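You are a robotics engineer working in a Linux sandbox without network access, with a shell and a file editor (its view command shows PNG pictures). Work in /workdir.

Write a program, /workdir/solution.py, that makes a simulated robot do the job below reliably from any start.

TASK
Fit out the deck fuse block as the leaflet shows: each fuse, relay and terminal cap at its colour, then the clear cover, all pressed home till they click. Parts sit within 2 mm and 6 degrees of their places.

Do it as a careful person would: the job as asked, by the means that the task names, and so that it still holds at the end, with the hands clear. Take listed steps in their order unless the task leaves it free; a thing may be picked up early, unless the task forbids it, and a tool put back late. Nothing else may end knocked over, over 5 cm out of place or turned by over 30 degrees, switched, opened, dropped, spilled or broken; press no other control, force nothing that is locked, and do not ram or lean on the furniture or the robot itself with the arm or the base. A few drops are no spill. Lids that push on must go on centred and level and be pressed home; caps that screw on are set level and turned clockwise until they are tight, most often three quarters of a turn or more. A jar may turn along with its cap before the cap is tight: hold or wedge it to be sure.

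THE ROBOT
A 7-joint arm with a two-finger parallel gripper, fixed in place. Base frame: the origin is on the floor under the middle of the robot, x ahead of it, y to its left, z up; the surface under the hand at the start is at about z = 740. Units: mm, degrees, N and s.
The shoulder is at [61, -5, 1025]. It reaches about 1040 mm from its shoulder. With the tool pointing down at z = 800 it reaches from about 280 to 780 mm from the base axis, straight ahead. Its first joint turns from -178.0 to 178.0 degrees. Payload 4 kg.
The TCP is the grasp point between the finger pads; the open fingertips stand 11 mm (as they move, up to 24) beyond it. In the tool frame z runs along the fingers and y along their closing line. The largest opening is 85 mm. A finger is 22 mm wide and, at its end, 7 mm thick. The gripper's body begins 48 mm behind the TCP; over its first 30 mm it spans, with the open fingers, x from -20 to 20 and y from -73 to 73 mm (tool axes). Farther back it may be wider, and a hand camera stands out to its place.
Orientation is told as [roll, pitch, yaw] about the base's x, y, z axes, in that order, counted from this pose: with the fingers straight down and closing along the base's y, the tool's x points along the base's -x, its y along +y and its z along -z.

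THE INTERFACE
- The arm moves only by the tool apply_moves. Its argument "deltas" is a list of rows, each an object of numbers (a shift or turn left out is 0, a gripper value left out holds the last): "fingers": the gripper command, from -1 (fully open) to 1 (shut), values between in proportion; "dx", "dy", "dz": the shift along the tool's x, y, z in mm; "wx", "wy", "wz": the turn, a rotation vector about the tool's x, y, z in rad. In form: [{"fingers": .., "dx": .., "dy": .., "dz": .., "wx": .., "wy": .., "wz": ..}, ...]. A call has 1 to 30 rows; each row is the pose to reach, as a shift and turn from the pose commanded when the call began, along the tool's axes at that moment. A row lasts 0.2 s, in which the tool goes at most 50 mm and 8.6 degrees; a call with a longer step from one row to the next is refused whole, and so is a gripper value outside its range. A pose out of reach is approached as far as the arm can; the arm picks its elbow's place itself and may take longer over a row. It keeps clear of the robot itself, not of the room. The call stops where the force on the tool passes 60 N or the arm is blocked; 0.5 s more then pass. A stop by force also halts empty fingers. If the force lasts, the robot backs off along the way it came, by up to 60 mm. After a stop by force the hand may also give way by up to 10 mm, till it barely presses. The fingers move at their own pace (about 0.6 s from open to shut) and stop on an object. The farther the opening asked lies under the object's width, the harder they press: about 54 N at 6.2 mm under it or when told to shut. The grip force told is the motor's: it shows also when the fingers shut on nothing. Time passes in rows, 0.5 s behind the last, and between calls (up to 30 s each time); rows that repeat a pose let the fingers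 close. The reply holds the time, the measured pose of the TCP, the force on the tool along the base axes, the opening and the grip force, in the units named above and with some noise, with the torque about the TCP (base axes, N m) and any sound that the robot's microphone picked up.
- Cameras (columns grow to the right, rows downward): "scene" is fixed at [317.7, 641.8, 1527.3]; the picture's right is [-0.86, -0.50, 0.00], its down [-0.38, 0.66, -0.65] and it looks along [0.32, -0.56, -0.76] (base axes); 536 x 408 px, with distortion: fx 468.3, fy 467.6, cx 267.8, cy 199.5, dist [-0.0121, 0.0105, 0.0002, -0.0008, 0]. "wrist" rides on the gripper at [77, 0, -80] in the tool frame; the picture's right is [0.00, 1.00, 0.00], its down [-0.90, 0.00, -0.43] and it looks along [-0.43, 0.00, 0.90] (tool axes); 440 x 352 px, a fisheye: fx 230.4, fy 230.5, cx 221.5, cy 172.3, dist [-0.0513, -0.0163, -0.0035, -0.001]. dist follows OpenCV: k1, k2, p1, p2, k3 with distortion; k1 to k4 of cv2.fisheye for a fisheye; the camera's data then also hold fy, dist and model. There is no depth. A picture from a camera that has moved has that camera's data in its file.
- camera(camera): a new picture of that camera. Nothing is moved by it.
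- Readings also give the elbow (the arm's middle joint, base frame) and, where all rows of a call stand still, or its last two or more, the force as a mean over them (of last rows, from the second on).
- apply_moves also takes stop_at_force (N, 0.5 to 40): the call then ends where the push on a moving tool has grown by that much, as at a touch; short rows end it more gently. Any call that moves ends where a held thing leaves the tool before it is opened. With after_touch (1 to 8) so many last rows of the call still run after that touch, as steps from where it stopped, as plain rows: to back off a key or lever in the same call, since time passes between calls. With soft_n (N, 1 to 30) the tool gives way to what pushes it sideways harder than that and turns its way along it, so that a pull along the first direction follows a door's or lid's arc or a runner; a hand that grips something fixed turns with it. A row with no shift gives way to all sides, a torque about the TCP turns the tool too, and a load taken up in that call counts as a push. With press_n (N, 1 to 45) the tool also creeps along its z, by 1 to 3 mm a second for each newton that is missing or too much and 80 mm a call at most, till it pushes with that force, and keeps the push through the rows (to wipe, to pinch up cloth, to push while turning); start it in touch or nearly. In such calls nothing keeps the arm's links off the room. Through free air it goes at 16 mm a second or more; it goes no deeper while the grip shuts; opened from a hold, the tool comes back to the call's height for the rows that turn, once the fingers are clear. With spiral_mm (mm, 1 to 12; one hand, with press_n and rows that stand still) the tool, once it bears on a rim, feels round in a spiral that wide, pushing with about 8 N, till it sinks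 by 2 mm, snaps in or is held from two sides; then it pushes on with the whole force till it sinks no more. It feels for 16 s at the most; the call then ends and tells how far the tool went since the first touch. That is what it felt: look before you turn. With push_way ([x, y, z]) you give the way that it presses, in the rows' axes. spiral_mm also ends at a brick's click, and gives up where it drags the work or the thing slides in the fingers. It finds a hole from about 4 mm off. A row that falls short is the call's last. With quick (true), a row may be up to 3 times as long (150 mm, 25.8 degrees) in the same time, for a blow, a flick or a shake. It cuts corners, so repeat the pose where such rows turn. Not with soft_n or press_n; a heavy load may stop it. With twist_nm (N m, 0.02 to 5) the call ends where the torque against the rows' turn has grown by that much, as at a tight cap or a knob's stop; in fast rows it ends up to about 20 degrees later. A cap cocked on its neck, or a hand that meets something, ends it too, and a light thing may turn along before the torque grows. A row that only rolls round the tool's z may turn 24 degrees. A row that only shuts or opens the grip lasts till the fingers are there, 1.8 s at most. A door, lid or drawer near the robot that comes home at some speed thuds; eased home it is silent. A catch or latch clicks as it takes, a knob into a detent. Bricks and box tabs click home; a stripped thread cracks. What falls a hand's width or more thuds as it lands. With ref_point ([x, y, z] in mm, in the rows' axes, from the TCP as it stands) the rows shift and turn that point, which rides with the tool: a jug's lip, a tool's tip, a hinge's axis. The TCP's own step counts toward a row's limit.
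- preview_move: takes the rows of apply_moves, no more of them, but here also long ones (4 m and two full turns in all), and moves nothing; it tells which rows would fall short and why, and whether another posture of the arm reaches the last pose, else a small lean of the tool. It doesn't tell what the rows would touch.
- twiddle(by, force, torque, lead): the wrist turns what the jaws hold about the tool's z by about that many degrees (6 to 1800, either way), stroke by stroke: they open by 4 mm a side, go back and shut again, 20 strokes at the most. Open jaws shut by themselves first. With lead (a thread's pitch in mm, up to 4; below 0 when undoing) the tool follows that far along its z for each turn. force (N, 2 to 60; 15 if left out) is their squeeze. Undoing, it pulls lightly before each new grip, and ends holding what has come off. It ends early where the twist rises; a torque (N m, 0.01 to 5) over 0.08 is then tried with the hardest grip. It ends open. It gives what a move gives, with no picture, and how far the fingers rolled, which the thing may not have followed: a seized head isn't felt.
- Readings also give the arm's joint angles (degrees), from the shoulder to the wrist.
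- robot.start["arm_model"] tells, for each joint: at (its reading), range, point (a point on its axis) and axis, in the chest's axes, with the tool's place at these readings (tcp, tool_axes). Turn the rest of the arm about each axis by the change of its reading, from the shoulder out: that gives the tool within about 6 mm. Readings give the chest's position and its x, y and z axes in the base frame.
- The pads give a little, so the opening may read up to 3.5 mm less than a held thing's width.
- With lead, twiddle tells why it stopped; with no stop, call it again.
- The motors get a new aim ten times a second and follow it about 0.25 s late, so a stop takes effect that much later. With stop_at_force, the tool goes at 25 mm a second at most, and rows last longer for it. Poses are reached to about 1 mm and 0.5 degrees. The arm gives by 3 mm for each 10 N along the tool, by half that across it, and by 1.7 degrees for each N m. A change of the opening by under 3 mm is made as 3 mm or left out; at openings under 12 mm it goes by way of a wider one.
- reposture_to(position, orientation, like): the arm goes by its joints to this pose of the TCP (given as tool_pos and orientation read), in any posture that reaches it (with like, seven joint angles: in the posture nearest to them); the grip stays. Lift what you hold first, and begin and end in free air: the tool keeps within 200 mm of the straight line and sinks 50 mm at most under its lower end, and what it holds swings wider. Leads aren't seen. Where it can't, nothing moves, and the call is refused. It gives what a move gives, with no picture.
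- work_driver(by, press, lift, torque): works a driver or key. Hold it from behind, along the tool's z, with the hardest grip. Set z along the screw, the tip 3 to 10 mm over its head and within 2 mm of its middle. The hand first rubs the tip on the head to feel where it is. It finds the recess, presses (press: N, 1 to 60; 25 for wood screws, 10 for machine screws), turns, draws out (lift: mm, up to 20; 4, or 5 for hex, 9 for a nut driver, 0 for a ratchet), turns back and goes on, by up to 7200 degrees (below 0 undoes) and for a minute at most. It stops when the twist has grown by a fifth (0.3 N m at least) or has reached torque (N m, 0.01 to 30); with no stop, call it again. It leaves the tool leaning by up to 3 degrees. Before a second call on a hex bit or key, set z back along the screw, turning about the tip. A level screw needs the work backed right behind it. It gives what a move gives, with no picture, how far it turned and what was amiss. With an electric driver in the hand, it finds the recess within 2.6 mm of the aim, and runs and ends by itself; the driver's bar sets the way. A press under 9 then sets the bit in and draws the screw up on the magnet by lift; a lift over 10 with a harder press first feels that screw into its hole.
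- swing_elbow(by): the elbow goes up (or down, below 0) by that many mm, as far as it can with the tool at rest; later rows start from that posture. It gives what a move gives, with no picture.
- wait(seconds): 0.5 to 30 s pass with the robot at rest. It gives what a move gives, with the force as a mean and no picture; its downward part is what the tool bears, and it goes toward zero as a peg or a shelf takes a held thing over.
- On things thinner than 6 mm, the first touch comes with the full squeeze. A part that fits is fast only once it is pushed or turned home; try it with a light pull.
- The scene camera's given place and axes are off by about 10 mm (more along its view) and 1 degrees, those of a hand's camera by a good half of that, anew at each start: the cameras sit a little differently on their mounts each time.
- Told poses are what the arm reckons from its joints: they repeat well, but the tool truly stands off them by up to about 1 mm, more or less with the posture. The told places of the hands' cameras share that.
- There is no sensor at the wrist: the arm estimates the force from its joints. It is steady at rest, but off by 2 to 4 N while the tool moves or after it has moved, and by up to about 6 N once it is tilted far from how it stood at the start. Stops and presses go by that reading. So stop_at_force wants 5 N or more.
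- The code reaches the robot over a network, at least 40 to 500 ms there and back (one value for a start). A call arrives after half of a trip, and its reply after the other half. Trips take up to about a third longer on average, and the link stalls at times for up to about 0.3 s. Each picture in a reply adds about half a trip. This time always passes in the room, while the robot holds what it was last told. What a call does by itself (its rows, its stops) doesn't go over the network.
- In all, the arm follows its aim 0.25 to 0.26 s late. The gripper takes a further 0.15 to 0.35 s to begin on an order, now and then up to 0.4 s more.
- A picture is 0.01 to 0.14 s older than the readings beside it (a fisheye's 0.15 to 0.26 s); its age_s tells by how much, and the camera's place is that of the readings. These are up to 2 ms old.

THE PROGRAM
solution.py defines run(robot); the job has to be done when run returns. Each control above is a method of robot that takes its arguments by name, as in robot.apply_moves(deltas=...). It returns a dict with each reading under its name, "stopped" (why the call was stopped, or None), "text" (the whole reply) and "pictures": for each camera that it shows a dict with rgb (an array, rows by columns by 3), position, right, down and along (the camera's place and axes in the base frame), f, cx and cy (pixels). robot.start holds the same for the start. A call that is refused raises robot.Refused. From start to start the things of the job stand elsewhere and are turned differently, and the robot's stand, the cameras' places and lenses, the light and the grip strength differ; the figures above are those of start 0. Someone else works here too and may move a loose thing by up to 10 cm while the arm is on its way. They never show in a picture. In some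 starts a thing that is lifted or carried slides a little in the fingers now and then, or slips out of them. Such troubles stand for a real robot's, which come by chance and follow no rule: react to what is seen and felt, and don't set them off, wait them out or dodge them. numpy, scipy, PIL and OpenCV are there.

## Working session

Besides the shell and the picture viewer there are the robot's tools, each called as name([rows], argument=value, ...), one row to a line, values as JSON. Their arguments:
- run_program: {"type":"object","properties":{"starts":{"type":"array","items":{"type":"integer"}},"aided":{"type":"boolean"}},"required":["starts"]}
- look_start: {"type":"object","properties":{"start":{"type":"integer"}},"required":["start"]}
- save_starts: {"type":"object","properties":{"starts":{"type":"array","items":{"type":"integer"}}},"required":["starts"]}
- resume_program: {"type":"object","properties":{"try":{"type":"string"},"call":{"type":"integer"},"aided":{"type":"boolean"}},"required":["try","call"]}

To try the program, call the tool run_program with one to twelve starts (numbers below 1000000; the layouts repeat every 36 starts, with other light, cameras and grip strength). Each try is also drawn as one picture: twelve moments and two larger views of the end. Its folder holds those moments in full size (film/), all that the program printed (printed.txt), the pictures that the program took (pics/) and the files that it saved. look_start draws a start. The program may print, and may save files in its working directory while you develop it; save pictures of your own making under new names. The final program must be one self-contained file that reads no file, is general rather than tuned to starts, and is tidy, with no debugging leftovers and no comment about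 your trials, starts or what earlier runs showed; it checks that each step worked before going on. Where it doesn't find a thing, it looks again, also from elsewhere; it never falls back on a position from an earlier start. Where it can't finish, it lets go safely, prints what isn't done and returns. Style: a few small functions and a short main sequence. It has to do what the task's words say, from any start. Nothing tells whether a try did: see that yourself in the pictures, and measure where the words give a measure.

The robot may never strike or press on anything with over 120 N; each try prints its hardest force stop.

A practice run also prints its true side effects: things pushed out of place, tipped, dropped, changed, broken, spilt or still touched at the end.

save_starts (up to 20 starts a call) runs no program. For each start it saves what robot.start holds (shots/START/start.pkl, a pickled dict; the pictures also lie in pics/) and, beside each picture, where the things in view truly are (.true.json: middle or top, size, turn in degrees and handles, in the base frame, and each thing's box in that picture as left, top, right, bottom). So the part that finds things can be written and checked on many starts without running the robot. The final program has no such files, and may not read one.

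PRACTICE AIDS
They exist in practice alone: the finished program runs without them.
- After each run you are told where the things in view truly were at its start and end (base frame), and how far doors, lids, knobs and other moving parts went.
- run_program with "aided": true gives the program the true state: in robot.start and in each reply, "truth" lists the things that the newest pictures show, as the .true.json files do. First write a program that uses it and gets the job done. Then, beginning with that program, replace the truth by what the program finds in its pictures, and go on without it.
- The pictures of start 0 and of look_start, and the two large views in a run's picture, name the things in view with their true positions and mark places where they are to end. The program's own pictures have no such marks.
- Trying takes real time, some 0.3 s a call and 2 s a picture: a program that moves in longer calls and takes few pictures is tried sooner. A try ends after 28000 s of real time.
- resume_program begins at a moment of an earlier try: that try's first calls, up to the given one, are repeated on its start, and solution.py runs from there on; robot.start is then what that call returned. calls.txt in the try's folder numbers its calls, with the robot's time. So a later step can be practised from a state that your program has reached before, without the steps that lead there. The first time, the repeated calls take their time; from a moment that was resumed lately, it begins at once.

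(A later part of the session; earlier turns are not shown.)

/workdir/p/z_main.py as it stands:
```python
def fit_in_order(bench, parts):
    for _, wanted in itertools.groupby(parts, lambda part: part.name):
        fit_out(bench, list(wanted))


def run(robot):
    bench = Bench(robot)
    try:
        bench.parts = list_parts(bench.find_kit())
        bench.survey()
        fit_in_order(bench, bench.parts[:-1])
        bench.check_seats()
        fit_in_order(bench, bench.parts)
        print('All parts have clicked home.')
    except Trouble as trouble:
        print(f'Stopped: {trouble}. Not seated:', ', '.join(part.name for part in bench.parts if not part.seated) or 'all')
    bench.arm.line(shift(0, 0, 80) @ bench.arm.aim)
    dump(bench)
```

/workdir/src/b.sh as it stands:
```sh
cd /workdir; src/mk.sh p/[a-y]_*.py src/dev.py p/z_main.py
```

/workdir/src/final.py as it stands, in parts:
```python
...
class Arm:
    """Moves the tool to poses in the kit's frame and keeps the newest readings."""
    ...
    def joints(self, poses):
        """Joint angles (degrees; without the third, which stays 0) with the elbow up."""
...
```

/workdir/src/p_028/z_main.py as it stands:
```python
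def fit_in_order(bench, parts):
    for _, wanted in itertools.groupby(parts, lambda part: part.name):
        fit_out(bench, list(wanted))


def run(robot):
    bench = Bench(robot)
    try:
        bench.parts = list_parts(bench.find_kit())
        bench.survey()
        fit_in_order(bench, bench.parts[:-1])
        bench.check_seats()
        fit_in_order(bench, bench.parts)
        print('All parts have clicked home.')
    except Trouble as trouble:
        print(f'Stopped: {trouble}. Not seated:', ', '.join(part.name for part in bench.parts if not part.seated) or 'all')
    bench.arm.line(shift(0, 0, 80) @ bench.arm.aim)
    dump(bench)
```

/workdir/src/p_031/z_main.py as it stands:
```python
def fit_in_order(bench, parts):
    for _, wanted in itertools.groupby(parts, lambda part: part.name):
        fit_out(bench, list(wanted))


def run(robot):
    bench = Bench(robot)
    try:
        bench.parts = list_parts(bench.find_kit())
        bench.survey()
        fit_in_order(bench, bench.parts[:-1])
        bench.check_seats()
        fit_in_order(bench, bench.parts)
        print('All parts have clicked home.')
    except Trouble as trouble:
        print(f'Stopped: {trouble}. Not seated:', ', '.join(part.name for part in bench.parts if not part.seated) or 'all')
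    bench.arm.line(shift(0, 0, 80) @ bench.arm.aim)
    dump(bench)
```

run_program(starts=[361,363,364,367,372,373,375,376], aided=false)

```text
start 361: the program ran to its end; ended at 883 s after 450 calls; force stops 0; side effects: none; picture: runs/032_start361/film.png
truly, at the start (base frame, mm): blue maxi fuse middle [478.0, -11.0, 753.0], turned -128.0 degrees; blue maxi fuse middle [580.0, 36.0, 767.0], turned -90.0 degrees; yellow maxi fuse middle [548.0, 130.0, 753.0], turned 29.0 degrees; yellow maxi fuse middle [580.0, 180.0, 767.0], turned -90.0 degrees; orange maxi fuse middle [510.0, 108.0, 767.0], turned -90.0 degrees; orange maxi fuse middle [580.0, 108.0, 767.0], turned -90.0 degrees; green maxi fuse middle [510.0, 144.0, 767.0], turned -90.0 degrees; green maxi fuse middle [580.0, 144.0, 767.0], turned -90.0 degrees; red maxi fuse middle [510.0, 72.0, 767.0], turned -90.0 degrees; red maxi fuse middle [580.0, 72.0, 767.0], turned -90.0 degrees; black plug-in relay middle [706.0, 175.0, 763.0], turned 50.0 degrees; grey plug-in relay middle [670.0, 103.0, 769.0], turned -90.0 degrees; black plug-in relay middle [740.0, 54.0, 763.0], turned -27.0 degrees; red terminal cap middle [528.0, -356.0, 761.0], turned -136.0 degrees; black terminal cap middle [512.0, -492.0, 761.0], turned -108.0 degrees; clear fuse cover middle [635.0, -415.0, 780.0], turned -90.0 degrees
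truly, at the end (base frame, mm): blue maxi fuse middle [599.0, -130.0, 792.0], turned -90.0 degrees; blue maxi fuse middle [651.0, -55.0, 791.0], turned -90.0 degrees; yellow maxi fuse middle [651.0, -80.0, 791.0], turned -90.0 degrees; yellow maxi fuse middle [599.0, -105.0, 791.0], turned -90.0 degrees; orange maxi fuse middle [599.0, -155.0, 791.0], turned -90.0 degrees; orange maxi fuse middle [651.0, -105.0, 792.0], turned -90.0 degrees; green maxi fuse middle [599.0, -55.0, 791.0], turned -90.0 degrees; green maxi fuse middle [651.0, -130.0, 791.0], turned -90.0 degrees; red maxi fuse middle [651.0, -155.0, 791.0], turned -90.0 degrees; red maxi fuse middle [599.0, -80.0, 791.0], turned -90.0 degrees; black plug-in relay middle [579.0, -210.0, 794.0], turned -90.0 degrees; grey plug-in relay middle [625.0, -210.0, 794.0], turned -90.0 degrees; black plug-in relay middle [671.0, -210.0, 794.0], turned 90.0 degrees; red terminal cap middle [657.0, -261.0, 792.0], turned -57.0 degrees; black terminal cap middle [593.0, -261.0, 792.0], turned -161.0 degrees; clear fuse cover middle [625.0, -105.0, 804.0], turned -90.0 degrees
All parts have clicked home.

start 363: the program ran to its end; ended at 902 s after 491 calls; force stops 0; side effects: none; picture: runs/032_start363/film.png
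truly, at the start (base frame, mm): blue maxi fuse middle [510.0, -64.0, 767.0], turned -90.0 degrees; blue maxi fuse middle [600.0, -87.0, 753.0], turned 1.0 degrees; yellow maxi fuse middle [478.0, 135.0, 753.0], turned 25.0 degrees; yellow maxi fuse middle [580.0, 80.0, 767.0], turned -90.0 degrees; orange maxi fuse middle [510.0, 8.0, 767.0], turned -90.0 degrees; orange maxi fuse middle [580.0, 8.0, 767.0], turned -90.0 degrees; green maxi fuse middle [564.0, 147.0, 753.0], turned 20.0 degrees; green maxi fuse middle [580.0, 44.0, 767.0], turned -90.0 degrees; red maxi fuse middle [510.0, -28.0, 767.0], turned -90.0 degrees; red maxi fuse middle [580.0, -28.0, 767.0], turned -90.0 degrees; black plug-in relay middle [649.0, 156.0, 763.0], turned 64.0 degrees; grey plug-in relay middle [670.0, 3.0, 769.0], turned -90.0 degrees; black plug-in relay middle [670.0, -59.0, 769.0], turned -90.0 degrees; red terminal cap middle [498.0, -392.0, 761.0], turned 19.0 degrees; black terminal cap middle [543.0, -525.0, 761.0], turned 127.0 degrees; clear fuse cover middle [635.0, -515.0, 780.0], turned -90.0 degrees
truly, at the end (base frame, mm): blue maxi fuse middle [651.0, -155.0, 791.0], turned -90.0 degrees; blue maxi fuse middle [599.0, -230.0, 791.0], turned -90.0 degrees; yellow maxi fuse middle [651.0, -180.0, 791.0], turned -90.0 degrees; yellow maxi fuse middle [599.0, -205.0, 791.0], turned 90.0 degrees; orange maxi fuse middle [651.0, -205.0, 791.0], turned -90.0 degrees; orange maxi fuse middle [599.0, -255.0, 791.0], turned -90.0 degrees; green maxi fuse middle [651.0, -230.0, 791.0], turned 90.0 degrees; green maxi fuse middle [599.0, -155.0, 791.0], turned -90.0 degrees; red maxi fuse middle [599.0, -180.0, 791.0], turned -90.0 degrees; red maxi fuse middle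 [651.0, -255.0, 791.0], turned -90.0 degrees; black plug-in relay middle [671.0, -310.0, 794.0], turned 90.0 degrees; grey plug-in relay middle [625.0, -310.0, 794.0], turned -90.0 degrees; black plug-in relay middle [579.0, -310.0, 794.0], turned -90.0 degrees; red terminal cap middle [657.0, -361.0, 792.0], turned -87.0 degrees; black terminal cap middle [593.0, -361.0, 792.0], turned 42.0 degrees; clear fuse cover middle [625.0, -205.0, 804.0], turned -90.0 degrees
All parts have clicked home.

start 364: the program ran to its end; ended at 1181 s after 523 calls; force stops 0; side effects: none; picture: runs/032_start364/film.png
truly, at the start (base frame, mm): blue maxi fuse middle [560.0, 136.0, 767.0], turned -90.0 degrees; blue maxi fuse middle [631.0, 108.0, 753.0], turned -44.0 degrees; yellow maxi fuse middle [526.0, 282.0, 753.0], turned -70.0 degrees; yellow maxi fuse middle [596.0, 268.0, 753.0], turned -70.0 degrees; orange maxi fuse middle [560.0, 208.0, 767.0], turned -90.0 degrees; orange maxi fuse middle [630.0, 208.0, 767.0], turned -90.0 degrees; green maxi fuse middle [568.0, 337.0, 753.0], turned 109.0 degrees; green maxi fuse middle [630.0, 244.0, 767.0], turned -90.0 degrees; red maxi fuse middle [560.0, 172.0, 767.0], turned -90.0 degrees; red maxi fuse middle [630.0, 172.0, 767.0], turned -90.0 degrees; black plug-in relay middle [684.0, 278.0, 763.0], turned 0.0 degrees; grey plug-in relay middle [720.0, 203.0, 769.0], turned -90.0 degrees; black plug-in relay middle [796.0, 166.0, 763.0], turned -46.0 degrees; red terminal cap middle [540.0, -198.0, 761.0], turned 36.0 degrees; black terminal cap middle [527.0, -303.0, 761.0], turned 0.0 degrees; clear fuse cover middle [744.0, -326.0, 780.0], turned -119.0 degrees
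truly, at the end (base frame, mm): blue maxi fuse middle [701.0, 45.0, 791.0], turned -90.0 degrees; blue maxi fuse middle [649.0, -30.0, 791.0], turned -90.0 degrees; yellow maxi fuse middle [649.0, -5.0, 791.0], turned 90.0 degrees; yellow maxi fuse middle [701.0, 20.0, 791.0], turned 90.0 degrees; orange maxi fuse middle [649.0, -55.0, 791.0], turned -90.0 degrees; orange maxi fuse middle [701.0, -5.0, 791.0], turned -90.0 degrees; green maxi fuse middle [701.0, -30.0, 791.0], turned -90.0 degrees; green maxi fuse middle [649.0, 45.0, 791.0], turned -90.0 degrees; red maxi fuse middle [649.0, 20.0, 791.0], turned -90.0 degrees; red maxi fuse middle [701.0, -55.0, 791.0], turned -90.0 degrees; black plug-in relay middle [629.0, -110.0, 794.0], turned -90.0 degrees; grey plug-in relay middle [675.0, -110.0, 794.0], turned -90.0 degrees; black plug-in relay middle [721.0, -110.0, 794.0], turned -90.0 degrees; red terminal cap middle [707.0, -161.0, 792.0], turned -54.0 degrees; black terminal cap middle [643.0, -161.0, 792.0], turned -166.0 degrees; clear fuse cover middle [675.0, -5.0, 804.0], turned -90.0 degrees
All parts have clicked home.

start 367: the program ran to its end; ended at 945 s after 491 calls; force stops 0; side effects: none; picture: runs/032_start367/film.png
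truly, at the start (base frame, mm): blue maxi fuse middle [484.0, -117.0, 753.0], turned -45.0 degrees; blue maxi fuse middle [580.0, -14.0, 767.0], turned -90.0 degrees; yellow maxi fuse middle [510.0, 130.0, 767.0], turned -90.0 degrees; yellow maxi fuse middle [580.0, 130.0, 767.0], turned -90.0 degrees; orange maxi fuse middle [510.0, 58.0, 767.0], turned -90.0 degrees; orange maxi fuse middle [580.0, 58.0, 767.0], turned -90.0 degrees; green maxi fuse middle [510.0, 94.0, 767.0], turned -90.0 degrees; green maxi fuse middle [580.0, 94.0, 767.0], turned -90.0 degrees; red maxi fuse middle [487.0, -45.0, 753.0], turned 160.0 degrees; red maxi fuse middle [580.0, 22.0, 767.0], turned -90.0 degrees; black plug-in relay middle [660.0, 145.0, 763.0], turned 3.0 degrees; grey plug-in relay middle [635.0, 57.0, 763.0], turned -35.0 degrees; black plug-in relay middle [720.0, -5.0, 763.0], turned 99.0 degrees; red terminal cap middle [558.0, -386.0, 761.0], turned 21.0 degrees; black terminal cap middle [516.0, -456.0, 761.0], turned 114.0 degrees; clear fuse cover middle [689.0, -460.0, 780.0], turned 66.0 degrees
truly, at the end (base frame, mm): blue maxi fuse middle [599.0, -180.0, 791.0], turned -90.0 degrees; blue maxi fuse middle [651.0, -105.0, 791.0], turned -90.0 degrees; yellow maxi fuse middle [651.0, -130.0, 791.0], turned -90.0 degrees; yellow maxi fuse middle [599.0, -155.0, 791.0], turned -90.0 degrees; orange maxi fuse middle [599.0, -205.0, 791.0], turned 90.0 degrees; orange maxi fuse middle [651.0, -155.0, 791.0], turned -90.0 degrees; green maxi fuse middle [651.0, -180.0, 791.0], turned -90.0 degrees; green maxi fuse middle [599.0, -105.0, 791.0], turned -90.0 degrees; red maxi fuse middle [599.0, -130.0, 791.0], turned -90.0 degrees; red maxi fuse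 middle [651.0, -205.0, 791.0], turned -90.0 degrees; black plug-in relay middle [671.0, -260.0, 794.0], turned -90.0 degrees; grey plug-in relay middle [625.0, -260.0, 794.0], turned -90.0 degrees; black plug-in relay middle [579.0, -260.0, 794.0], turned -90.0 degrees; red terminal cap middle [657.0, -311.0, 792.0], turned 23.0 degrees; black terminal cap middle [593.0, -311.0, 792.0], turned 138.0 degrees; clear fuse cover middle [625.0, -155.0, 804.0], turned 90.0 degrees
All parts have clicked home.

start 372: the program ran to its end; ended at 901 s after 486 calls; force stops 0; side effects: none; picture: runs/032_start372/film.png
truly, at the start (base frame, mm): blue maxi fuse middle [476.0, -5.0, 753.0], turned 102.0 degrees; blue maxi fuse middle [580.0, 36.0, 767.0], turned -90.0 degrees; yellow maxi fuse middle [477.0, 217.0, 753.0], turned -19.0 degrees; yellow maxi fuse middle [552.0, 229.0, 753.0], turned -54.0 degrees; orange maxi fuse middle [510.0, 108.0, 767.0], turned -90.0 degrees; orange maxi fuse middle [580.0, 108.0, 767.0], turned -90.0 degrees; green maxi fuse middle [510.0, 144.0, 767.0], turned -90.0 degrees; green maxi fuse middle [580.0, 144.0, 767.0], turned -90.0 degrees; red maxi fuse middle [510.0, 72.0, 767.0], turned -90.0 degrees; red maxi fuse middle [548.0, 16.0, 753.0], turned 1.0 degrees; black plug-in relay middle [700.0, 204.0, 763.0], turned -61.0 degrees; grey plug-in relay middle [676.0, 136.0, 768.0], turned 90.0 degrees; black plug-in relay middle [670.0, 41.0, 769.0], turned -90.0 degrees; red terminal cap middle [483.0, -301.0, 761.0], turned -134.0 degrees; black terminal cap middle [479.0, -419.0, 761.0], turned -20.0 degrees; clear fuse cover middle [648.0, -394.0, 780.0], turned 43.0 degrees
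truly, at the end (base frame, mm): blue maxi fuse middle [599.0, -130.0, 791.0], turned 90.0 degrees; blue maxi fuse middle [651.0, -55.0, 791.0], turned -90.0 degrees; yellow maxi fuse middle [599.0, -105.0, 791.0], turned -90.0 degrees; yellow maxi fuse middle [651.0, -80.0, 791.0], turned 90.0 degrees; orange maxi fuse middle [599.0, -155.0, 791.0], turned 90.0 degrees; orange maxi fuse middle [651.0, -105.0, 791.0], turned 90.0 degrees; green maxi fuse middle [599.0, -55.0, 791.0], turned -90.0 degrees; green maxi fuse middle [651.0, -130.0, 791.0], turned -90.0 degrees; red maxi fuse middle [651.0, -155.0, 791.0], turned -90.0 degrees; red maxi fuse middle [599.0, -80.0, 791.0], turned 90.0 degrees; black plug-in relay middle [579.0, -210.0, 794.0], turned -90.0 degrees; grey plug-in relay middle [625.0, -210.0, 794.0], turned -90.0 degrees; black plug-in relay middle [671.0, -210.0, 794.0], turned -90.0 degrees; red terminal cap middle [657.0, -261.0, 792.0], turned -19.0 degrees; black terminal cap middle [593.0, -261.0, 792.0], turned -56.0 degrees; clear fuse cover middle [625.0, -105.0, 804.0], turned 90.0 degrees
All parts have clicked home.

start 373: the program ran to its end; ended at 1171 s after 591 calls; force stops 0; side effects: none; picture: runs/032_start373/film.png
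truly, at the start (base frame, mm): blue maxi fuse middle [503.0, -62.0, 753.0], turned 155.0 degrees; blue maxi fuse middle [571.0, 14.0, 753.0], turned 178.0 degrees; yellow maxi fuse middle [495.0, 203.0, 753.0], turned -180.0 degrees; yellow maxi fuse middle [580.0, 180.0, 767.0], turned -90.0 degrees; orange maxi fuse middle [510.0, 108.0, 767.0], turned -90.0 degrees; orange maxi fuse middle [580.0, 108.0, 767.0], turned -90.0 degrees; green maxi fuse middle [510.0, 144.0, 767.0], turned -90.0 degrees; green maxi fuse middle [580.0, 144.0, 767.0], turned -90.0 degrees; red maxi fuse middle [475.0, 20.0, 753.0], turned -49.0 degrees; red maxi fuse middle [525.0, 7.0, 753.0], turned -98.0 degrees; black plug-in relay middle [671.0, 213.0, 763.0], turned -12.0 degrees; grey plug-in relay middle [670.0, 103.0, 769.0], turned -90.0 degrees; black plug-in relay middle [709.0, 55.0, 763.0], turned -138.0 degrees; red terminal cap middle [486.0, -343.0, 761.0], turned -31.0 degrees; black terminal cap middle [503.0, -471.0, 761.0], turned 156.0 degrees; clear fuse cover middle [641.0, -438.0, 780.0], turned 113.0 degrees
truly, at the end (base frame, mm): blue maxi fuse middle [651.0, -55.0, 791.0], turned -90.0 degrees; blue maxi fuse middle [599.0, -130.0, 791.0], turned 90.0 degrees; yellow maxi fuse middle [599.0, -105.0, 791.0], turned -90.0 degrees; yellow maxi fuse middle [651.0, -80.0, 791.0], turned -90.0 degrees; orange maxi fuse middle [599.0, -155.0, 791.0], turned 90.0 degrees; orange maxi fuse middle [651.0, -105.0, 791.0], turned -90.0 degrees; green maxi fuse middle [599.0, -55.0, 791.0], turned -90.0 degrees; green maxi fuse middle [651.0, -130.0, 792.0], turned 90.0 degrees; red maxi fuse middle [651.0, -155.0, 791.0], turned -90.0 degrees; red maxi fuse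 middle [599.0, -80.0, 791.0], turned -90.0 degrees; black plug-in relay middle [671.0, -210.0, 794.0], turned -90.0 degrees; grey plug-in relay middle [625.0, -210.0, 794.0], turned -90.0 degrees; black plug-in relay middle [579.0, -210.0, 794.0], turned -90.0 degrees; red terminal cap middle [657.0, -261.0, 792.0], turned -15.0 degrees; black terminal cap middle [593.0, -261.0, 792.0], turned -5.0 degrees; clear fuse cover middle [625.0, -105.0, 804.0], turned 90.0 degrees
All parts have clicked home.

start 375: the program ran to its end; ended at 959 s after 450 calls; force stops 0; side effects: none; picture: runs/032_start375/film.png
truly, at the start (base frame, mm): blue maxi fuse middle [526.0, 98.0, 753.0], turned -106.0 degrees; blue maxi fuse middle [630.0, 86.0, 767.0], turned -90.0 degrees; yellow maxi fuse middle [523.0, 190.0, 753.0], turned -43.0 degrees; yellow maxi fuse middle [614.0, 295.0, 753.0], turned 60.0 degrees; orange maxi fuse middle [519.0, 150.0, 753.0], turned 89.0 degrees; orange maxi fuse middle [630.0, 158.0, 767.0], turned -90.0 degrees; green maxi fuse middle [526.0, 264.0, 753.0], turned 4.0 degrees; green maxi fuse middle [668.0, 196.0, 753.0], turned -178.0 degrees; red maxi fuse middle [598.0, 101.0, 753.0], turned 21.0 degrees; red maxi fuse middle [630.0, 122.0, 767.0], turned -90.0 degrees; black plug-in relay middle [717.0, 272.0, 763.0], turned -13.0 degrees; grey plug-in relay middle [720.0, 153.0, 769.0], turned -90.0 degrees; black plug-in relay middle [720.0, 91.0, 769.0], turned -90.0 degrees; red terminal cap middle [538.0, -331.0, 761.0], turned 155.0 degrees; black terminal cap middle [586.0, -412.0, 761.0], turned 64.0 degrees; clear fuse cover middle [704.0, -347.0, 780.0], turned -26.0 degrees
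truly, at the end (base frame, mm): blue maxi fuse middle [649.0, -80.0, 791.0], turned -90.0 degrees; blue maxi fuse middle [701.0, -5.0, 791.0], turned -90.0 degrees; yellow maxi fuse middle [701.0, -30.0, 791.0], turned -90.0 degrees; yellow maxi fuse middle [649.0, -55.0, 791.0], turned 90.0 degrees; orange maxi fuse middle [701.0, -55.0, 791.0], turned -90.0 degrees; orange maxi fuse middle [649.0, -105.0, 791.0], turned 90.0 degrees; green maxi fuse middle [649.0, -5.0, 791.0], turned -90.0 degrees; green maxi fuse middle [662.0, 192.0, 759.0], turned 167.0 degrees; red maxi fuse middle [598.0, 101.0, 753.0], turned 20.0 degrees; red maxi fuse middle [630.0, 122.0, 767.0], turned -90.0 degrees; black plug-in relay middle [717.0, 272.0, 763.0], turned -13.0 degrees; grey plug-in relay middle [720.0, 153.0, 769.0], turned -90.0 degrees; black plug-in relay middle [720.0, 91.0, 769.0], turned -90.0 degrees; red terminal cap middle [538.0, -331.0, 761.0], turned 155.0 degrees; black terminal cap middle [586.0, -412.0, 761.0], turned 64.0 degrees; clear fuse cover middle [704.0, -347.0, 780.0], turned -26.0 degrees
Stopped: the green fuse can't be seated. Not seated: green fuse, red fuse, red fuse, grey relay, black relay, black relay, black cap, red cap, clear cover

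start 376: the program ran to its end; ended at 1115 s after 528 calls; force stops 0; side effects: none; picture: runs/032_start376/film.png
truly, at the start (base frame, mm): blue maxi fuse middle [510.0, 36.0, 767.0], turned -90.0 degrees; blue maxi fuse middle [589.0, 6.0, 753.0], turned -15.0 degrees; yellow maxi fuse middle [533.0, 203.0, 753.0], turned 148.0 degrees; yellow maxi fuse middle [605.0, 211.0, 753.0], turned 68.0 degrees; orange maxi fuse middle [522.0, 94.0, 763.0], turned -90.0 degrees; orange maxi fuse middle [580.0, 108.0, 767.0], turned -90.0 degrees; green maxi fuse middle [474.0, 190.0, 753.0], turned 162.0 degrees; green maxi fuse middle [618.0, 156.0, 753.0], turned 58.0 degrees; red maxi fuse middle [507.0, 4.0, 753.0], turned -116.0 degrees; red maxi fuse middle [580.0, 72.0, 767.0], turned -90.0 degrees; black plug-in relay middle [670.0, 165.0, 769.0], turned -90.0 degrees; grey plug-in relay middle [712.0, 108.0, 763.0], turned -23.0 degrees; black plug-in relay middle [718.0, 52.0, 763.0], turned -47.0 degrees; red terminal cap middle [476.0, -359.0, 761.0], turned -131.0 degrees; black terminal cap middle [513.0, -477.0, 761.0], turned 37.0 degrees; clear fuse cover middle [656.0, -422.0, 780.0], turned 107.0 degrees
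truly, at the end (base frame, mm): blue maxi fuse middle [651.0, -55.0, 791.0], turned -90.0 degrees; blue maxi fuse middle [599.0, -130.0, 791.0], turned -90.0 degrees; yellow maxi fuse middle [651.0, -80.0, 791.0], turned -90.0 degrees; yellow maxi fuse middle [599.0, -105.0, 791.0], turned -90.0 degrees; orange maxi fuse middle [651.0, -105.0, 791.0], turned -90.0 degrees; orange maxi fuse middle [599.0, -155.0, 791.0], turned 90.0 degrees; green maxi fuse middle [599.0, -55.0, 791.0], turned -90.0 degrees; green maxi fuse middle [651.0, -130.0, 791.0], turned -90.0 degrees; red maxi fuse middle [651.0, -155.0, 791.0], turned 90.0 degrees; red maxi fuse middle [599.0, -80.0, 791.0], turned 90.0 degrees; black plug-in relay middle [579.0, -210.0, 794.0], turned -90.0 degrees; grey plug-in relay middle [625.0, -210.0, 794.0], turned -90.0 degrees; black plug-in relay middle [671.0, -210.0, 794.0], turned -90.0 degrees; red terminal cap middle [657.0, -261.0, 792.0], turned 107.0 degrees; black terminal cap middle [593.0, -261.0, 792.0], turned 30.0 degrees; clear fuse cover middle [625.0, -105.0, 804.0], turned -90.0 degrees
All parts have clicked home.
```

```bash
cd /workdir; ls runs/032_start375 runs/032_start375/pics | head -20; ls runs/032_start375/pics | wc -l; wc -l runs/032_start375/calls.txt; sed -n '250,450p' runs/032_start375/calls.txt | cut -c1-130 | grep -v camera | head -120
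```

```text
runs/032_start375:
calls.txt
film
film.png
pics
printed.txt
solution.py

runs/032_start375/pics:
000_scene.json
000_scene.png
000_wrist.json
000_wrist.png
003_wrist.json
003_wrist.png
005_wrist.json
005_wrist.png
007_wrist.json
007_wrist.png
010_wrist.json
242
450 runs/032_start375/calls.txt
250 542.5 s apply_moves
251 544.1 s apply_moves
252 545.6 s apply_moves
253 547.2 s apply_moves
254 548.8 s apply_moves
255 550.4 s apply_moves
256 552.8 s apply_moves
257 561.2 s apply_moves
258 563.2 s apply_moves
260 565.7 s apply_moves
261 567.1 s apply_moves
262 568.5 s apply_moves
263 570.8 s apply_moves
264 572.5 s apply_moves
265 575.8 s apply_moves
266 581.8 s apply_moves
268 584.5 s apply_moves
269 588.0 s apply_moves
270 589.6 s apply_moves
271 592.0 s apply_moves
272 596.9 s apply_moves
274 599.5 s apply_moves
275 601.9 s apply_moves
276 603.5 s apply_moves
277 606.9 s apply_moves
278 609.1 s apply_moves
280 611.9 s apply_moves
281 615.0 s apply_moves
282 616.5 s apply_moves
283 618.1 s apply_moves
284 619.7 s apply_moves
285 621.3 s apply_moves
286 623.7 s apply_moves
287 626.6 s apply_moves
289 629.1 s apply_moves
290 631.5 s apply_moves
291 633.3 s apply_moves
292 636.7 s apply_moves
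293 638.0 s apply_moves
294 639.8 s apply_moves
295 643.6 s apply_moves
296 645.2 s apply_moves
297 647.1 s apply_moves
298 651.5 s apply_moves
300 655.6 s apply_moves
302 658.1 s apply_moves
304 660.4 s apply_moves
305 661.7 s apply_moves
306 665.7 s apply_moves
308 670.1 s apply_moves
310 672.6 s apply_moves
312 674.5 s apply_moves
313 676.1 s apply_moves
314 680.2 s apply_moves
316 684.4 s apply_moves
318 686.9 s apply_moves
320 689.4 s apply_moves
321 691.5 s apply_moves
322 696.2 s apply_moves
324 700.3 s apply_moves
326 702.8 s apply_moves
328 705.9 s apply_moves
329 708.0 s apply_moves
330 711.8 s apply_moves
332 716.3 s apply_moves
334 719.3 s apply_moves
336 721.2 s apply_moves
337 723.3 s apply_moves
338 727.9 s apply_moves
340 732.0 s apply_moves
342 734.4 s apply_moves
344 737.4 s apply_moves
345 739.5 s apply_moves
346 743.9 s apply_moves
348 748.3 s apply_moves
350 750.9 s apply_moves
352 753.7 s apply_moves
353 755.8 s apply_moves
354 760.1 s apply_moves
356 764.4 s apply_moves
358 767.2 s apply_moves
360 770.0 s apply_moves
361 771.9 s apply_moves
362 776.7 s apply_moves
364 780.9 s apply_moves
366 783.2 s apply_moves
368 786.1 s apply_moves
369 788.0 s apply_moves
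370 792.8 s apply_moves
372 797.0 s apply_moves
374 799.3 s apply_moves
376 802.4 s apply_moves
377 804.4 s apply_moves
378 808.4 s apply_moves
380 812.9 s apply_moves
382 815.7 s apply_moves
384 818.0 s apply_moves
385 819.9 s apply_moves
386 825.0 s apply_moves
388 829.1 s apply_moves
390 831.4 s apply_moves
392 834.7 s apply_moves
393 836.7 s apply_moves
394 841.2 s apply_moves
396 846.2 s apply_moves
398 849.1 s apply_moves
400 851.8 s apply_moves
401 853.8 s apply_moves
402 858.7 s apply_moves
404 862.9 s apply_moves
406 865.4 s apply_moves
408 868.4 s apply_moves
409 870.4 s apply_moves
410 875.0 s apply_moves
412 880.4 s apply_moves
414 883.2 s apply_moves
416 885.9 s apply_moves
417 887.9 s apply_moves
418 892.7 s apply_moves
420 897.6 s apply_moves
```

View /workdir/runs/032_start375/film.png

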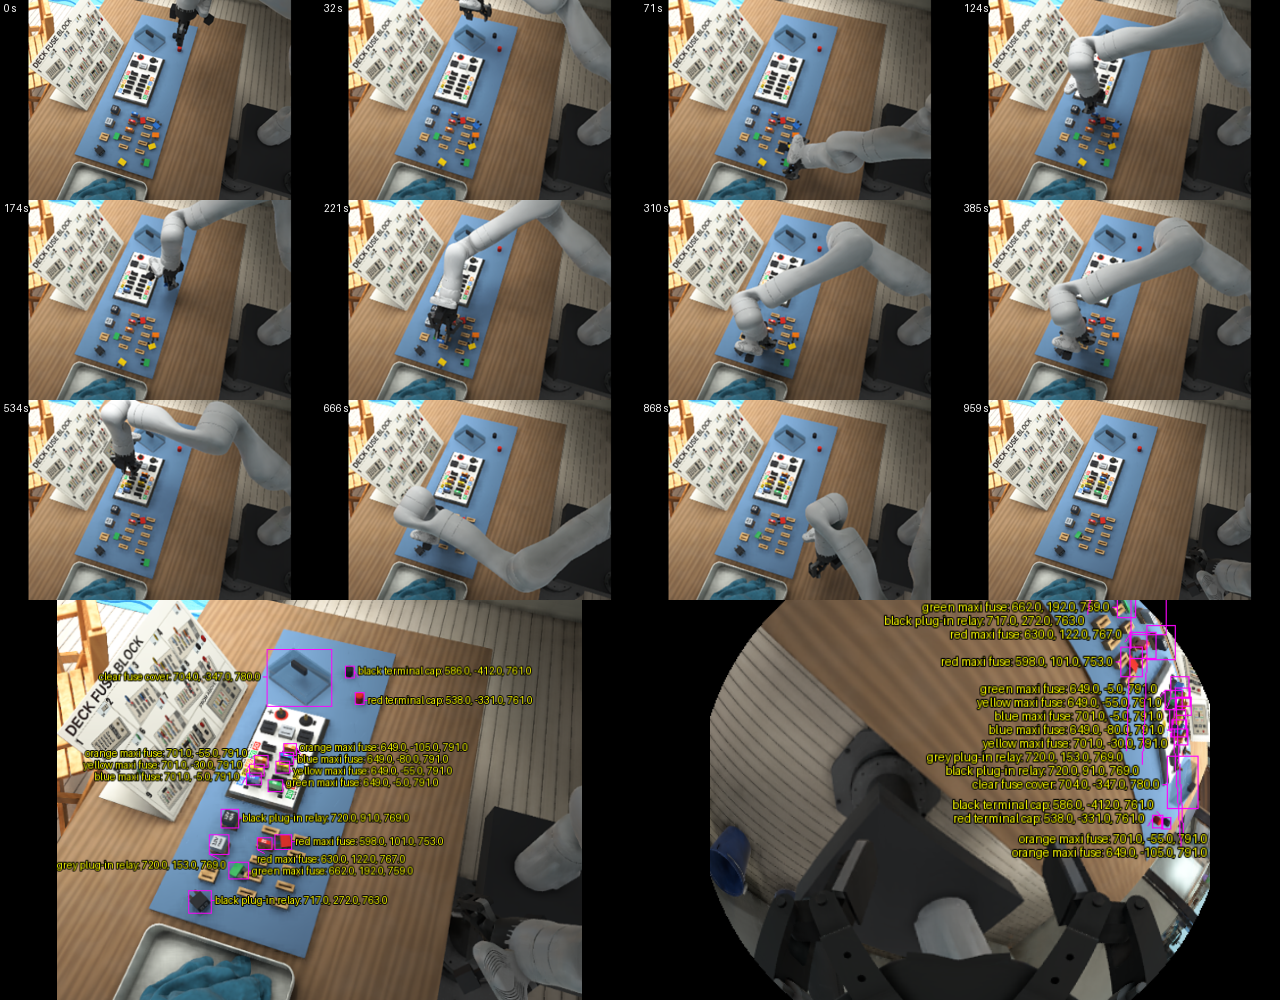

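```bash
cd /workdir/runs/032_start375; ls pics/*wrist.png | sed 's/pics.//;s/_wrist.png//' | tr '\n' ' '; cat > /tmp/m.py <<'E'
import sys,cv2,numpy as np
r=sys.argv[1]; ims=[]
for n in sys.argv[2:]:
    im=cv2.imread(f'/workdir/runs/{r}/pics/{int(n):03d}_wrist.png'); cv2.putText(im,n,(4,16),0,0.6,(255,0,255),2); ims.append(im)
while len(ims)%4: ims.append(ims[0]*0)
cv2.imwrite('/workdir/v/a.png',np.vstack([np.hstack(ims[i:i+4]) for i in range(0,len(ims),4)]))
E
python /tmp/m.py 032_start375 259 267 273 279 288 299 301 303 307 309 311 315; cat /workdir/src/shim.py; sed -n 175,215p /workdir/p/g_plan.py
```

```text
000 003 005 007 010 012 015 017 020 022 025 027 030 032 035 037 040 042 045 047 050 052 054 057 060 062 064 067 070 077 092 102 109 111 113 116 118 128 136 145 155 163 171 178 190 198 205 212 224 231 242 251 257 260 262 264 266 273 279 286 300 308 315 321 330 342 344 346 351 353 355 359 361 363 367 369 372 376 378 380 384 386 388 393 395 397 401 403 405 409 411 414 418 420 422 426 428 430 435 437 439 443 445 447 451 453 455 460 462 464 468 470 472 476 481 483 485 489 493 497 _run=run
def run(robot):
    st=dict(robot.start); print(sorted(st)[:30])
    st.update({k:v for k,v in robot.wait(seconds=0.5).items() if k!='pictures'}); st['pictures']=robot.camera(camera='wrist')['pictures']
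    if 'arm_model' not in st: st['arm_model']=dict(point=[[60.0, 0.2, 1024.9],[60.0, 0.2, 1024.9]]); st['chest position']=[0,0,0]
    robot.start=st; _run(robot)

def plan(bench, wanted):
    """The next part to take, and its move: one of the wanted parts, or else one that is in their way."""
    move, part = min(((first_move(bench, part, bench.things(part)), part) for part in wanted), key=lambda pair: pair[0].cost)
    if move.hold is not None:
        return part, move
    others = sorted((other for other in bench.others(part) if not other.seated),
                    key=lambda other: length(origin(other.pose) - origin(part.pose)))
    for away in [[other] for other in others] + [others[:count] for count in (2, 3, 4)]:
        if first_move(bench, part, bench.things(part, *away)).hold is not None:
            for other in away:
                keep_free = box(110, 110, 60).at(shift(origin(part.pose))) + other.kind.solid.at(other.pose)
                move = route(bench, other, other.pose, range(1, 4), bench.things(other), keep_free)
                if move.hold is not None:
                    return other, move
    raise Trouble(f'there is no room to take the {part.name}')[ WARN:0@0.008] global loadsave.cpp:275 findDecoder imread_('/workdir/runs/032_start375/pics/259_wrist.png'): can't open/read file: check file path/integrity
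[ WARN:0@0.008] global loadsave.cpp:275 findDecoder imread_('/workdir/runs/032_start375/pics/267_wrist.png'): can't open/read file: check file path/integrity
[ WARN:0@0.018] global loadsave.cpp:275 findDecoder imread_('/workdir/runs/032_start375/pics/288_wrist.png'): can't open/read file: check file path/integrity
[ WARN:0@0.018] global loadsave.cpp:275 findDecoder imread_('/workdir/runs/032_start375/pics/299_wrist.png'): can't open/read file: check file path/integrity
[ WARN:0@0.018] global loadsave.cpp:275 findDecoder imread_('/workdir/runs/032_start375/pics/301_wrist.png'): can't open/read file: check file path/integrity
[ WARN:0@0.018] global loadsave.cpp:275 findDecoder imread_('/workdir/runs/032_start375/pics/303_wrist.png'): can't open/read file: check file path/integrity
[ WARN:0@0.018] global loadsave.cpp:275 findDecoder imread_('/workdir/runs/032_start375/pics/307_wrist.png'): can't open/read file: check file path/integrity
[ WARN:0@0.018] global loadsave.cpp:275 findDecoder imread_('/workdir/runs/032_start375/pics/309_wrist.png'): can't open/read file: check file path/integrity
[ WARN:0@0.018] global loadsave.cpp:275 findDecoder imread_('/workdir/runs/032_start375/pics/311_wrist.png'): can't open/read file: check file path/integrity
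Traceback (most recent call last):
  File "/tmp/m.py", line 6, in <module>
    cv2.imwrite('/workdir/v/a.png',np.vstack([np.hstack(ims[i:i+4]) for i in range(0,len(ims),4)]))
                                              ~~~~~~~~~^^^^^^^^^^^^
ValueError: all the input arrays must have same number of dimensions, but the array at index 0 has 1 dimension(s) and the array at index 2 has 3 dimension(s)
```

View /workdir/v/a.png

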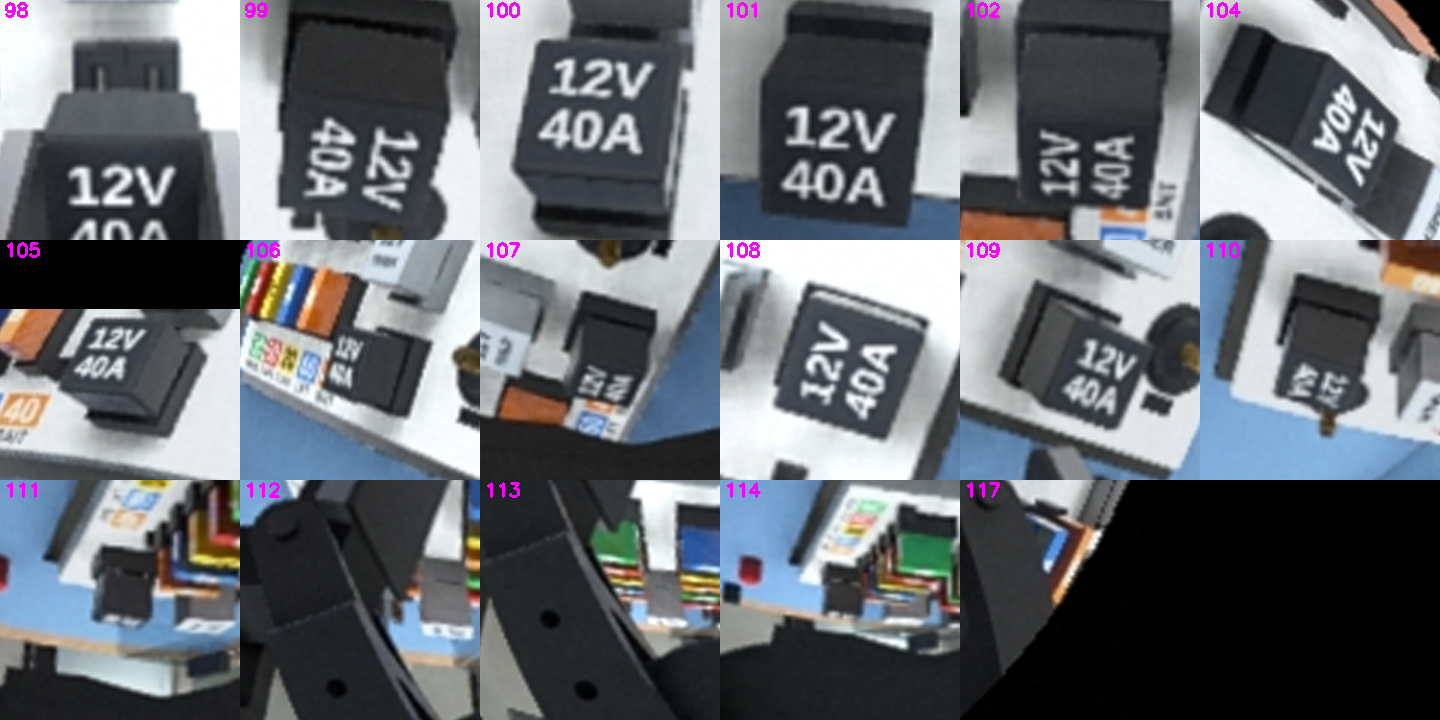

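```bash
cd /workdir; python /tmp/m.py 032_start375 308 315 321 330 342 344 346 351 353 355 359 361; grep -n camera runs/032_start375/calls.txt | sed -n '56,80p' | tr '\n' ';'
```

```text
228:228 489.7 s camera;234:234 505.5 s camera;240:240 521.9 s camera;246:246 534.3 s camera;259:259 563.5 s camera;267:267 582.1 s camera;273:273 597.2 s camera;279:279 609.4 s camera;288:288 626.9 s camera;299:299 651.7 s camera;301:301 655.8 s camera;303:303 658.3 s camera;307:307 666.0 s camera;309:309 670.3 s camera;311:311 672.9 s camera;315:315 680.5 s camera;317:317 684.6 s camera;319:319 687.1 s camera;323:323 696.5 s camera;325:325 700.6 s camera;327:327 703.1 s camera;331:331 712.0 s camera;333:333 716.6 s camera;335:335 719.5 s camera;339:339 728.1 s camera;
```

View /workdir/v/a.png

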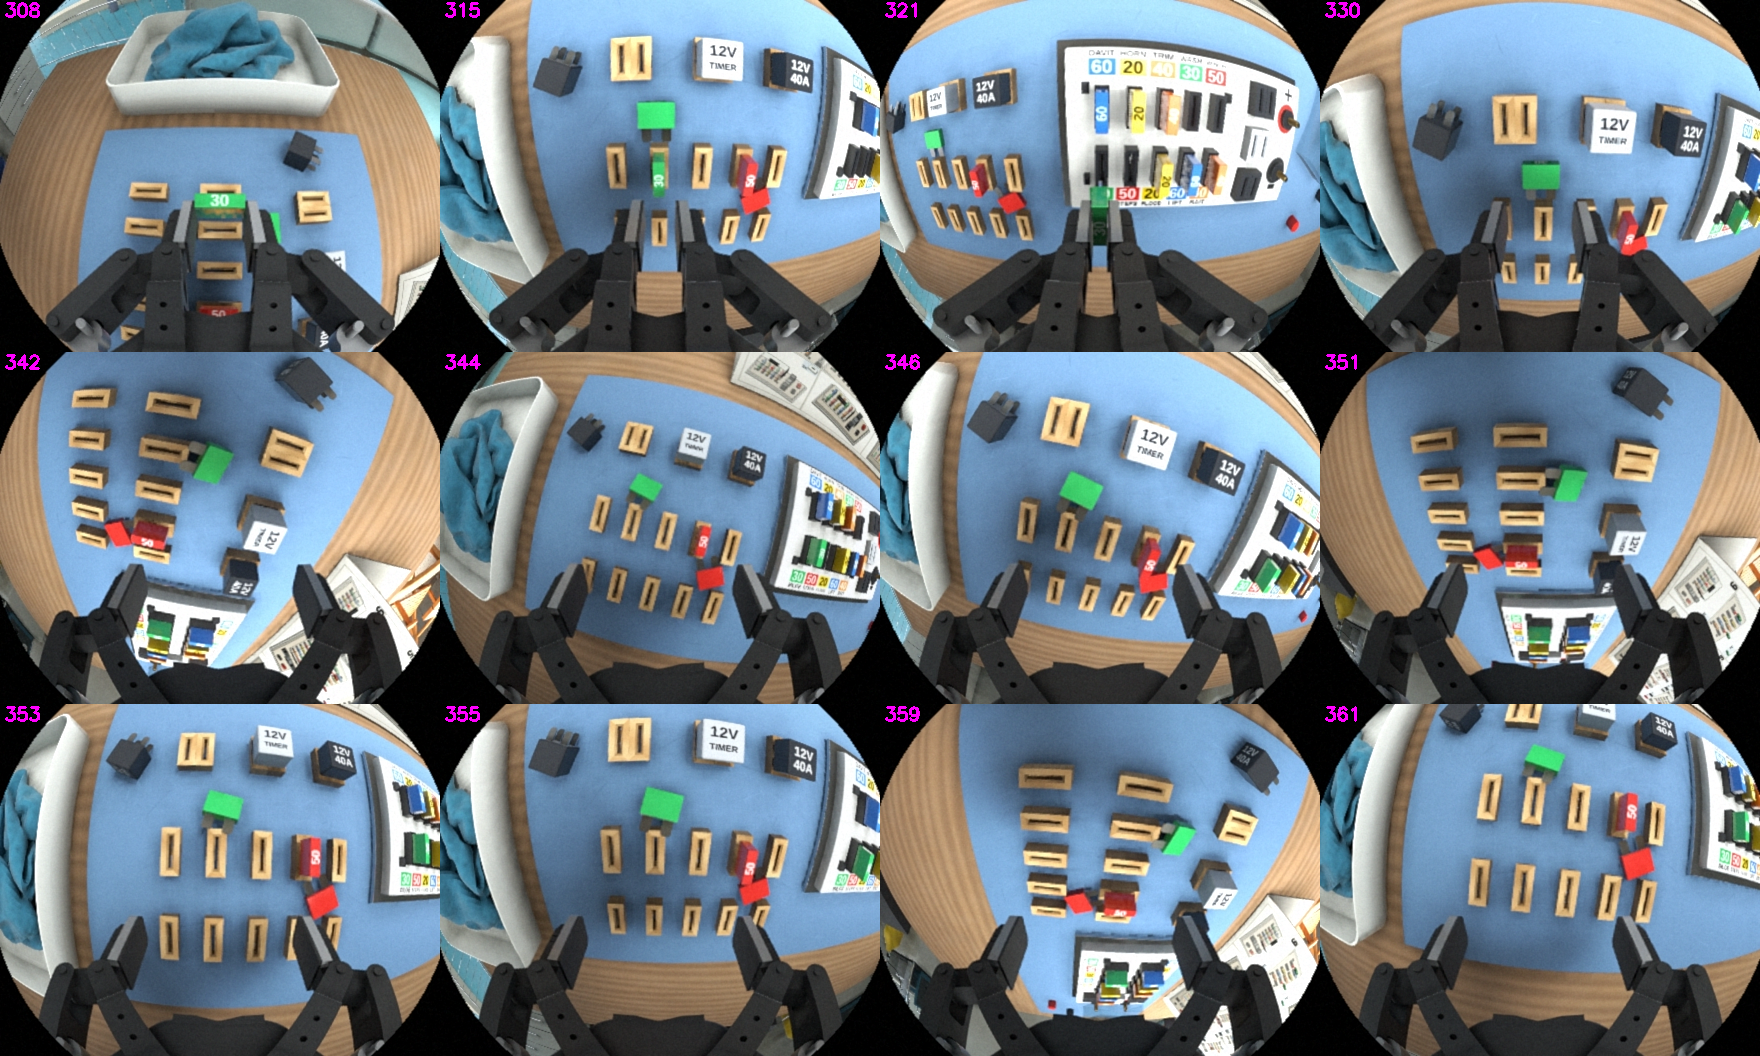

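```bash
cd /workdir; cat > solution.py <<'E'
def run(robot):
    print(robot.start['text'][:1500])
    print(robot.start.get('joint angles'), robot.start.get('elbow'))
E
sed -n 284,306p runs/032_start375/calls.txt | tr '\n' ';'
```

```text
284 619.7 s apply_moves;285 621.3 s apply_moves;286 623.7 s apply_moves;287 626.6 s apply_moves;288 626.9 s camera;289 629.1 s apply_moves;290 631.5 s apply_moves;291 633.3 s apply_moves;292 636.7 s apply_moves;293 638.0 s apply_moves;294 639.8 s apply_moves;295 643.6 s apply_moves;296 645.2 s apply_moves;297 647.1 s apply_moves;298 651.5 s apply_moves;299 651.7 s camera;300 655.6 s apply_moves;301 655.8 s camera;302 658.1 s apply_moves;303 658.3 s camera;304 660.4 s apply_moves;305 661.7 s apply_moves;306 665.7 s apply_moves;
```

resume_program(try="032_start375", call=304)

```text
start 375: the program ran to its end; ended at 660 s after 0 calls; force stops 0; side effects: none; picture: runs/033_start375/film.png
truly, at the start (base frame, mm): blue maxi fuse middle [526.0, 98.0, 753.0], turned -106.0 degrees; blue maxi fuse middle [630.0, 86.0, 767.0], turned -90.0 degrees; yellow maxi fuse middle [523.0, 190.0, 753.0], turned -43.0 degrees; yellow maxi fuse middle [614.0, 295.0, 753.0], turned 60.0 degrees; orange maxi fuse middle [519.0, 150.0, 753.0], turned 89.0 degrees; orange maxi fuse middle [630.0, 158.0, 767.0], turned -90.0 degrees; green maxi fuse middle [526.0, 264.0, 753.0], turned 4.0 degrees; green maxi fuse middle [668.0, 196.0, 753.0], turned -178.0 degrees; red maxi fuse middle [598.0, 101.0, 753.0], turned 21.0 degrees; red maxi fuse middle [630.0, 122.0, 767.0], turned -90.0 degrees; black plug-in relay middle [717.0, 272.0, 763.0], turned -13.0 degrees; grey plug-in relay middle [720.0, 153.0, 769.0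], turned -90.0 degrees; black plug-in relay middle [720.0, 91.0, 769.0], turned -90.0 degrees; red terminal cap middle [538.0, -331.0, 761.0], turned 155.0 degrees; black terminal cap middle [586.0, -412.0, 761.0], turned 64.0 degrees; clear fuse cover middle [704.0, -347.0, 780.0], turned -26.0 degrees
truly, at the end (base frame, mm): blue maxi fuse middle [649.0, -80.0, 791.0], turned -90.0 degrees; blue maxi fuse middle [701.0, -5.0, 791.0], turned -90.0 degrees; yellow maxi fuse middle [701.0, -30.0, 791.0], turned -90.0 degrees; yellow maxi fuse middle [649.0, -55.0, 791.0], turned 90.0 degrees; orange maxi fuse middle [701.0, -55.0, 791.0], turned -90.0 degrees; orange maxi fuse middle [649.0, -105.0, 791.0], turned 90.0 degrees; green maxi fuse middle [649.0, -5.0, 791.0], turned -90.0 degrees; green maxi fuse middle [662.0, 192.0, 759.0], turned 167.0 degrees; red maxi fuse middle [598.0, 101.0, 753.0], turned 20.0 degrees; red maxi fuse middle [630.0, 122.0, 767.0], turned -90.0 degrees; black plug-in relay middle [717.0, 272.0, 763.0], turned -13.0 degrees; grey plug-in relay middle [720.0, 153.0, 769.0], turned -90.0 degrees; black plug-in relay middle [720.0, 91.0, 769.0], turned -90.0 degrees; red terminal cap middle [538.0, -331.0, 761.0], turned 155.0 degrees; black terminal cap middle [586.0, -412.0, 761.0], turned 64.0 degrees; clear fuse cover middle [704.0, -347.0, 780.0], turned -26.0 degrees
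time_s: 660.4
tool_pos: [657.3, 176.1, 848.9]
orientation: [-2.8, -1.5, 163.9]
ft_force: [-0.2, -1.3, 1.3]
ft_torque: [0.22, 0.1, 0.09]
grip_width: 85.0
grasp_force: 0.0
joint angles: [42.8, 77.5, 95.0, 62.6, 96.2, -101.8, -175.5]
elbow: [371.0, 271.1, 1109.0]
out of reach, approached as far as the arm can: row 5 (row 5: joint 7 at its end (1 is at the shoulder); short by 3.0 mm and 7.0 degrees)
joints allow a turn about the tool's z of: [0.0, -350.0]
chest position: [0.2, -0.2, 1024.9]
chest axes: [[1.0, 0.0, 0.0], [0.0, 1.0, 0.0], [0.0, 0.0, 1.0]]
[42.8, 77.5, 95.0, 62.6, 96.2, -101.8, -175.5] [371.0, 271.1, 1109.0]
```

```bash
cd /workdir; cat >> src/dev.py <<'E'
_jl=open('joints.txt','w'); _read=Arm.read
def _reading(self,reply):
    _read(self,reply)
    if hasattr(self,'shoulder'):
        s,l,e,r,b,p=self.joints(self.pose)
        print(round(reply['time_s'],1),np.round(reply['joint angles']).astype(int).tolist(),np.round([s,l,0,e,-r,b,-p]).astype(int).tolist(),str(reply['stopped'])[:40],'REACH' if 'out of reach' in reply['text'] else '',file=_jl,flush=True)
Arm.read=_reading
E
bash src/b.sh; wc -l solution.py
```

```text
1529 solution.py
```

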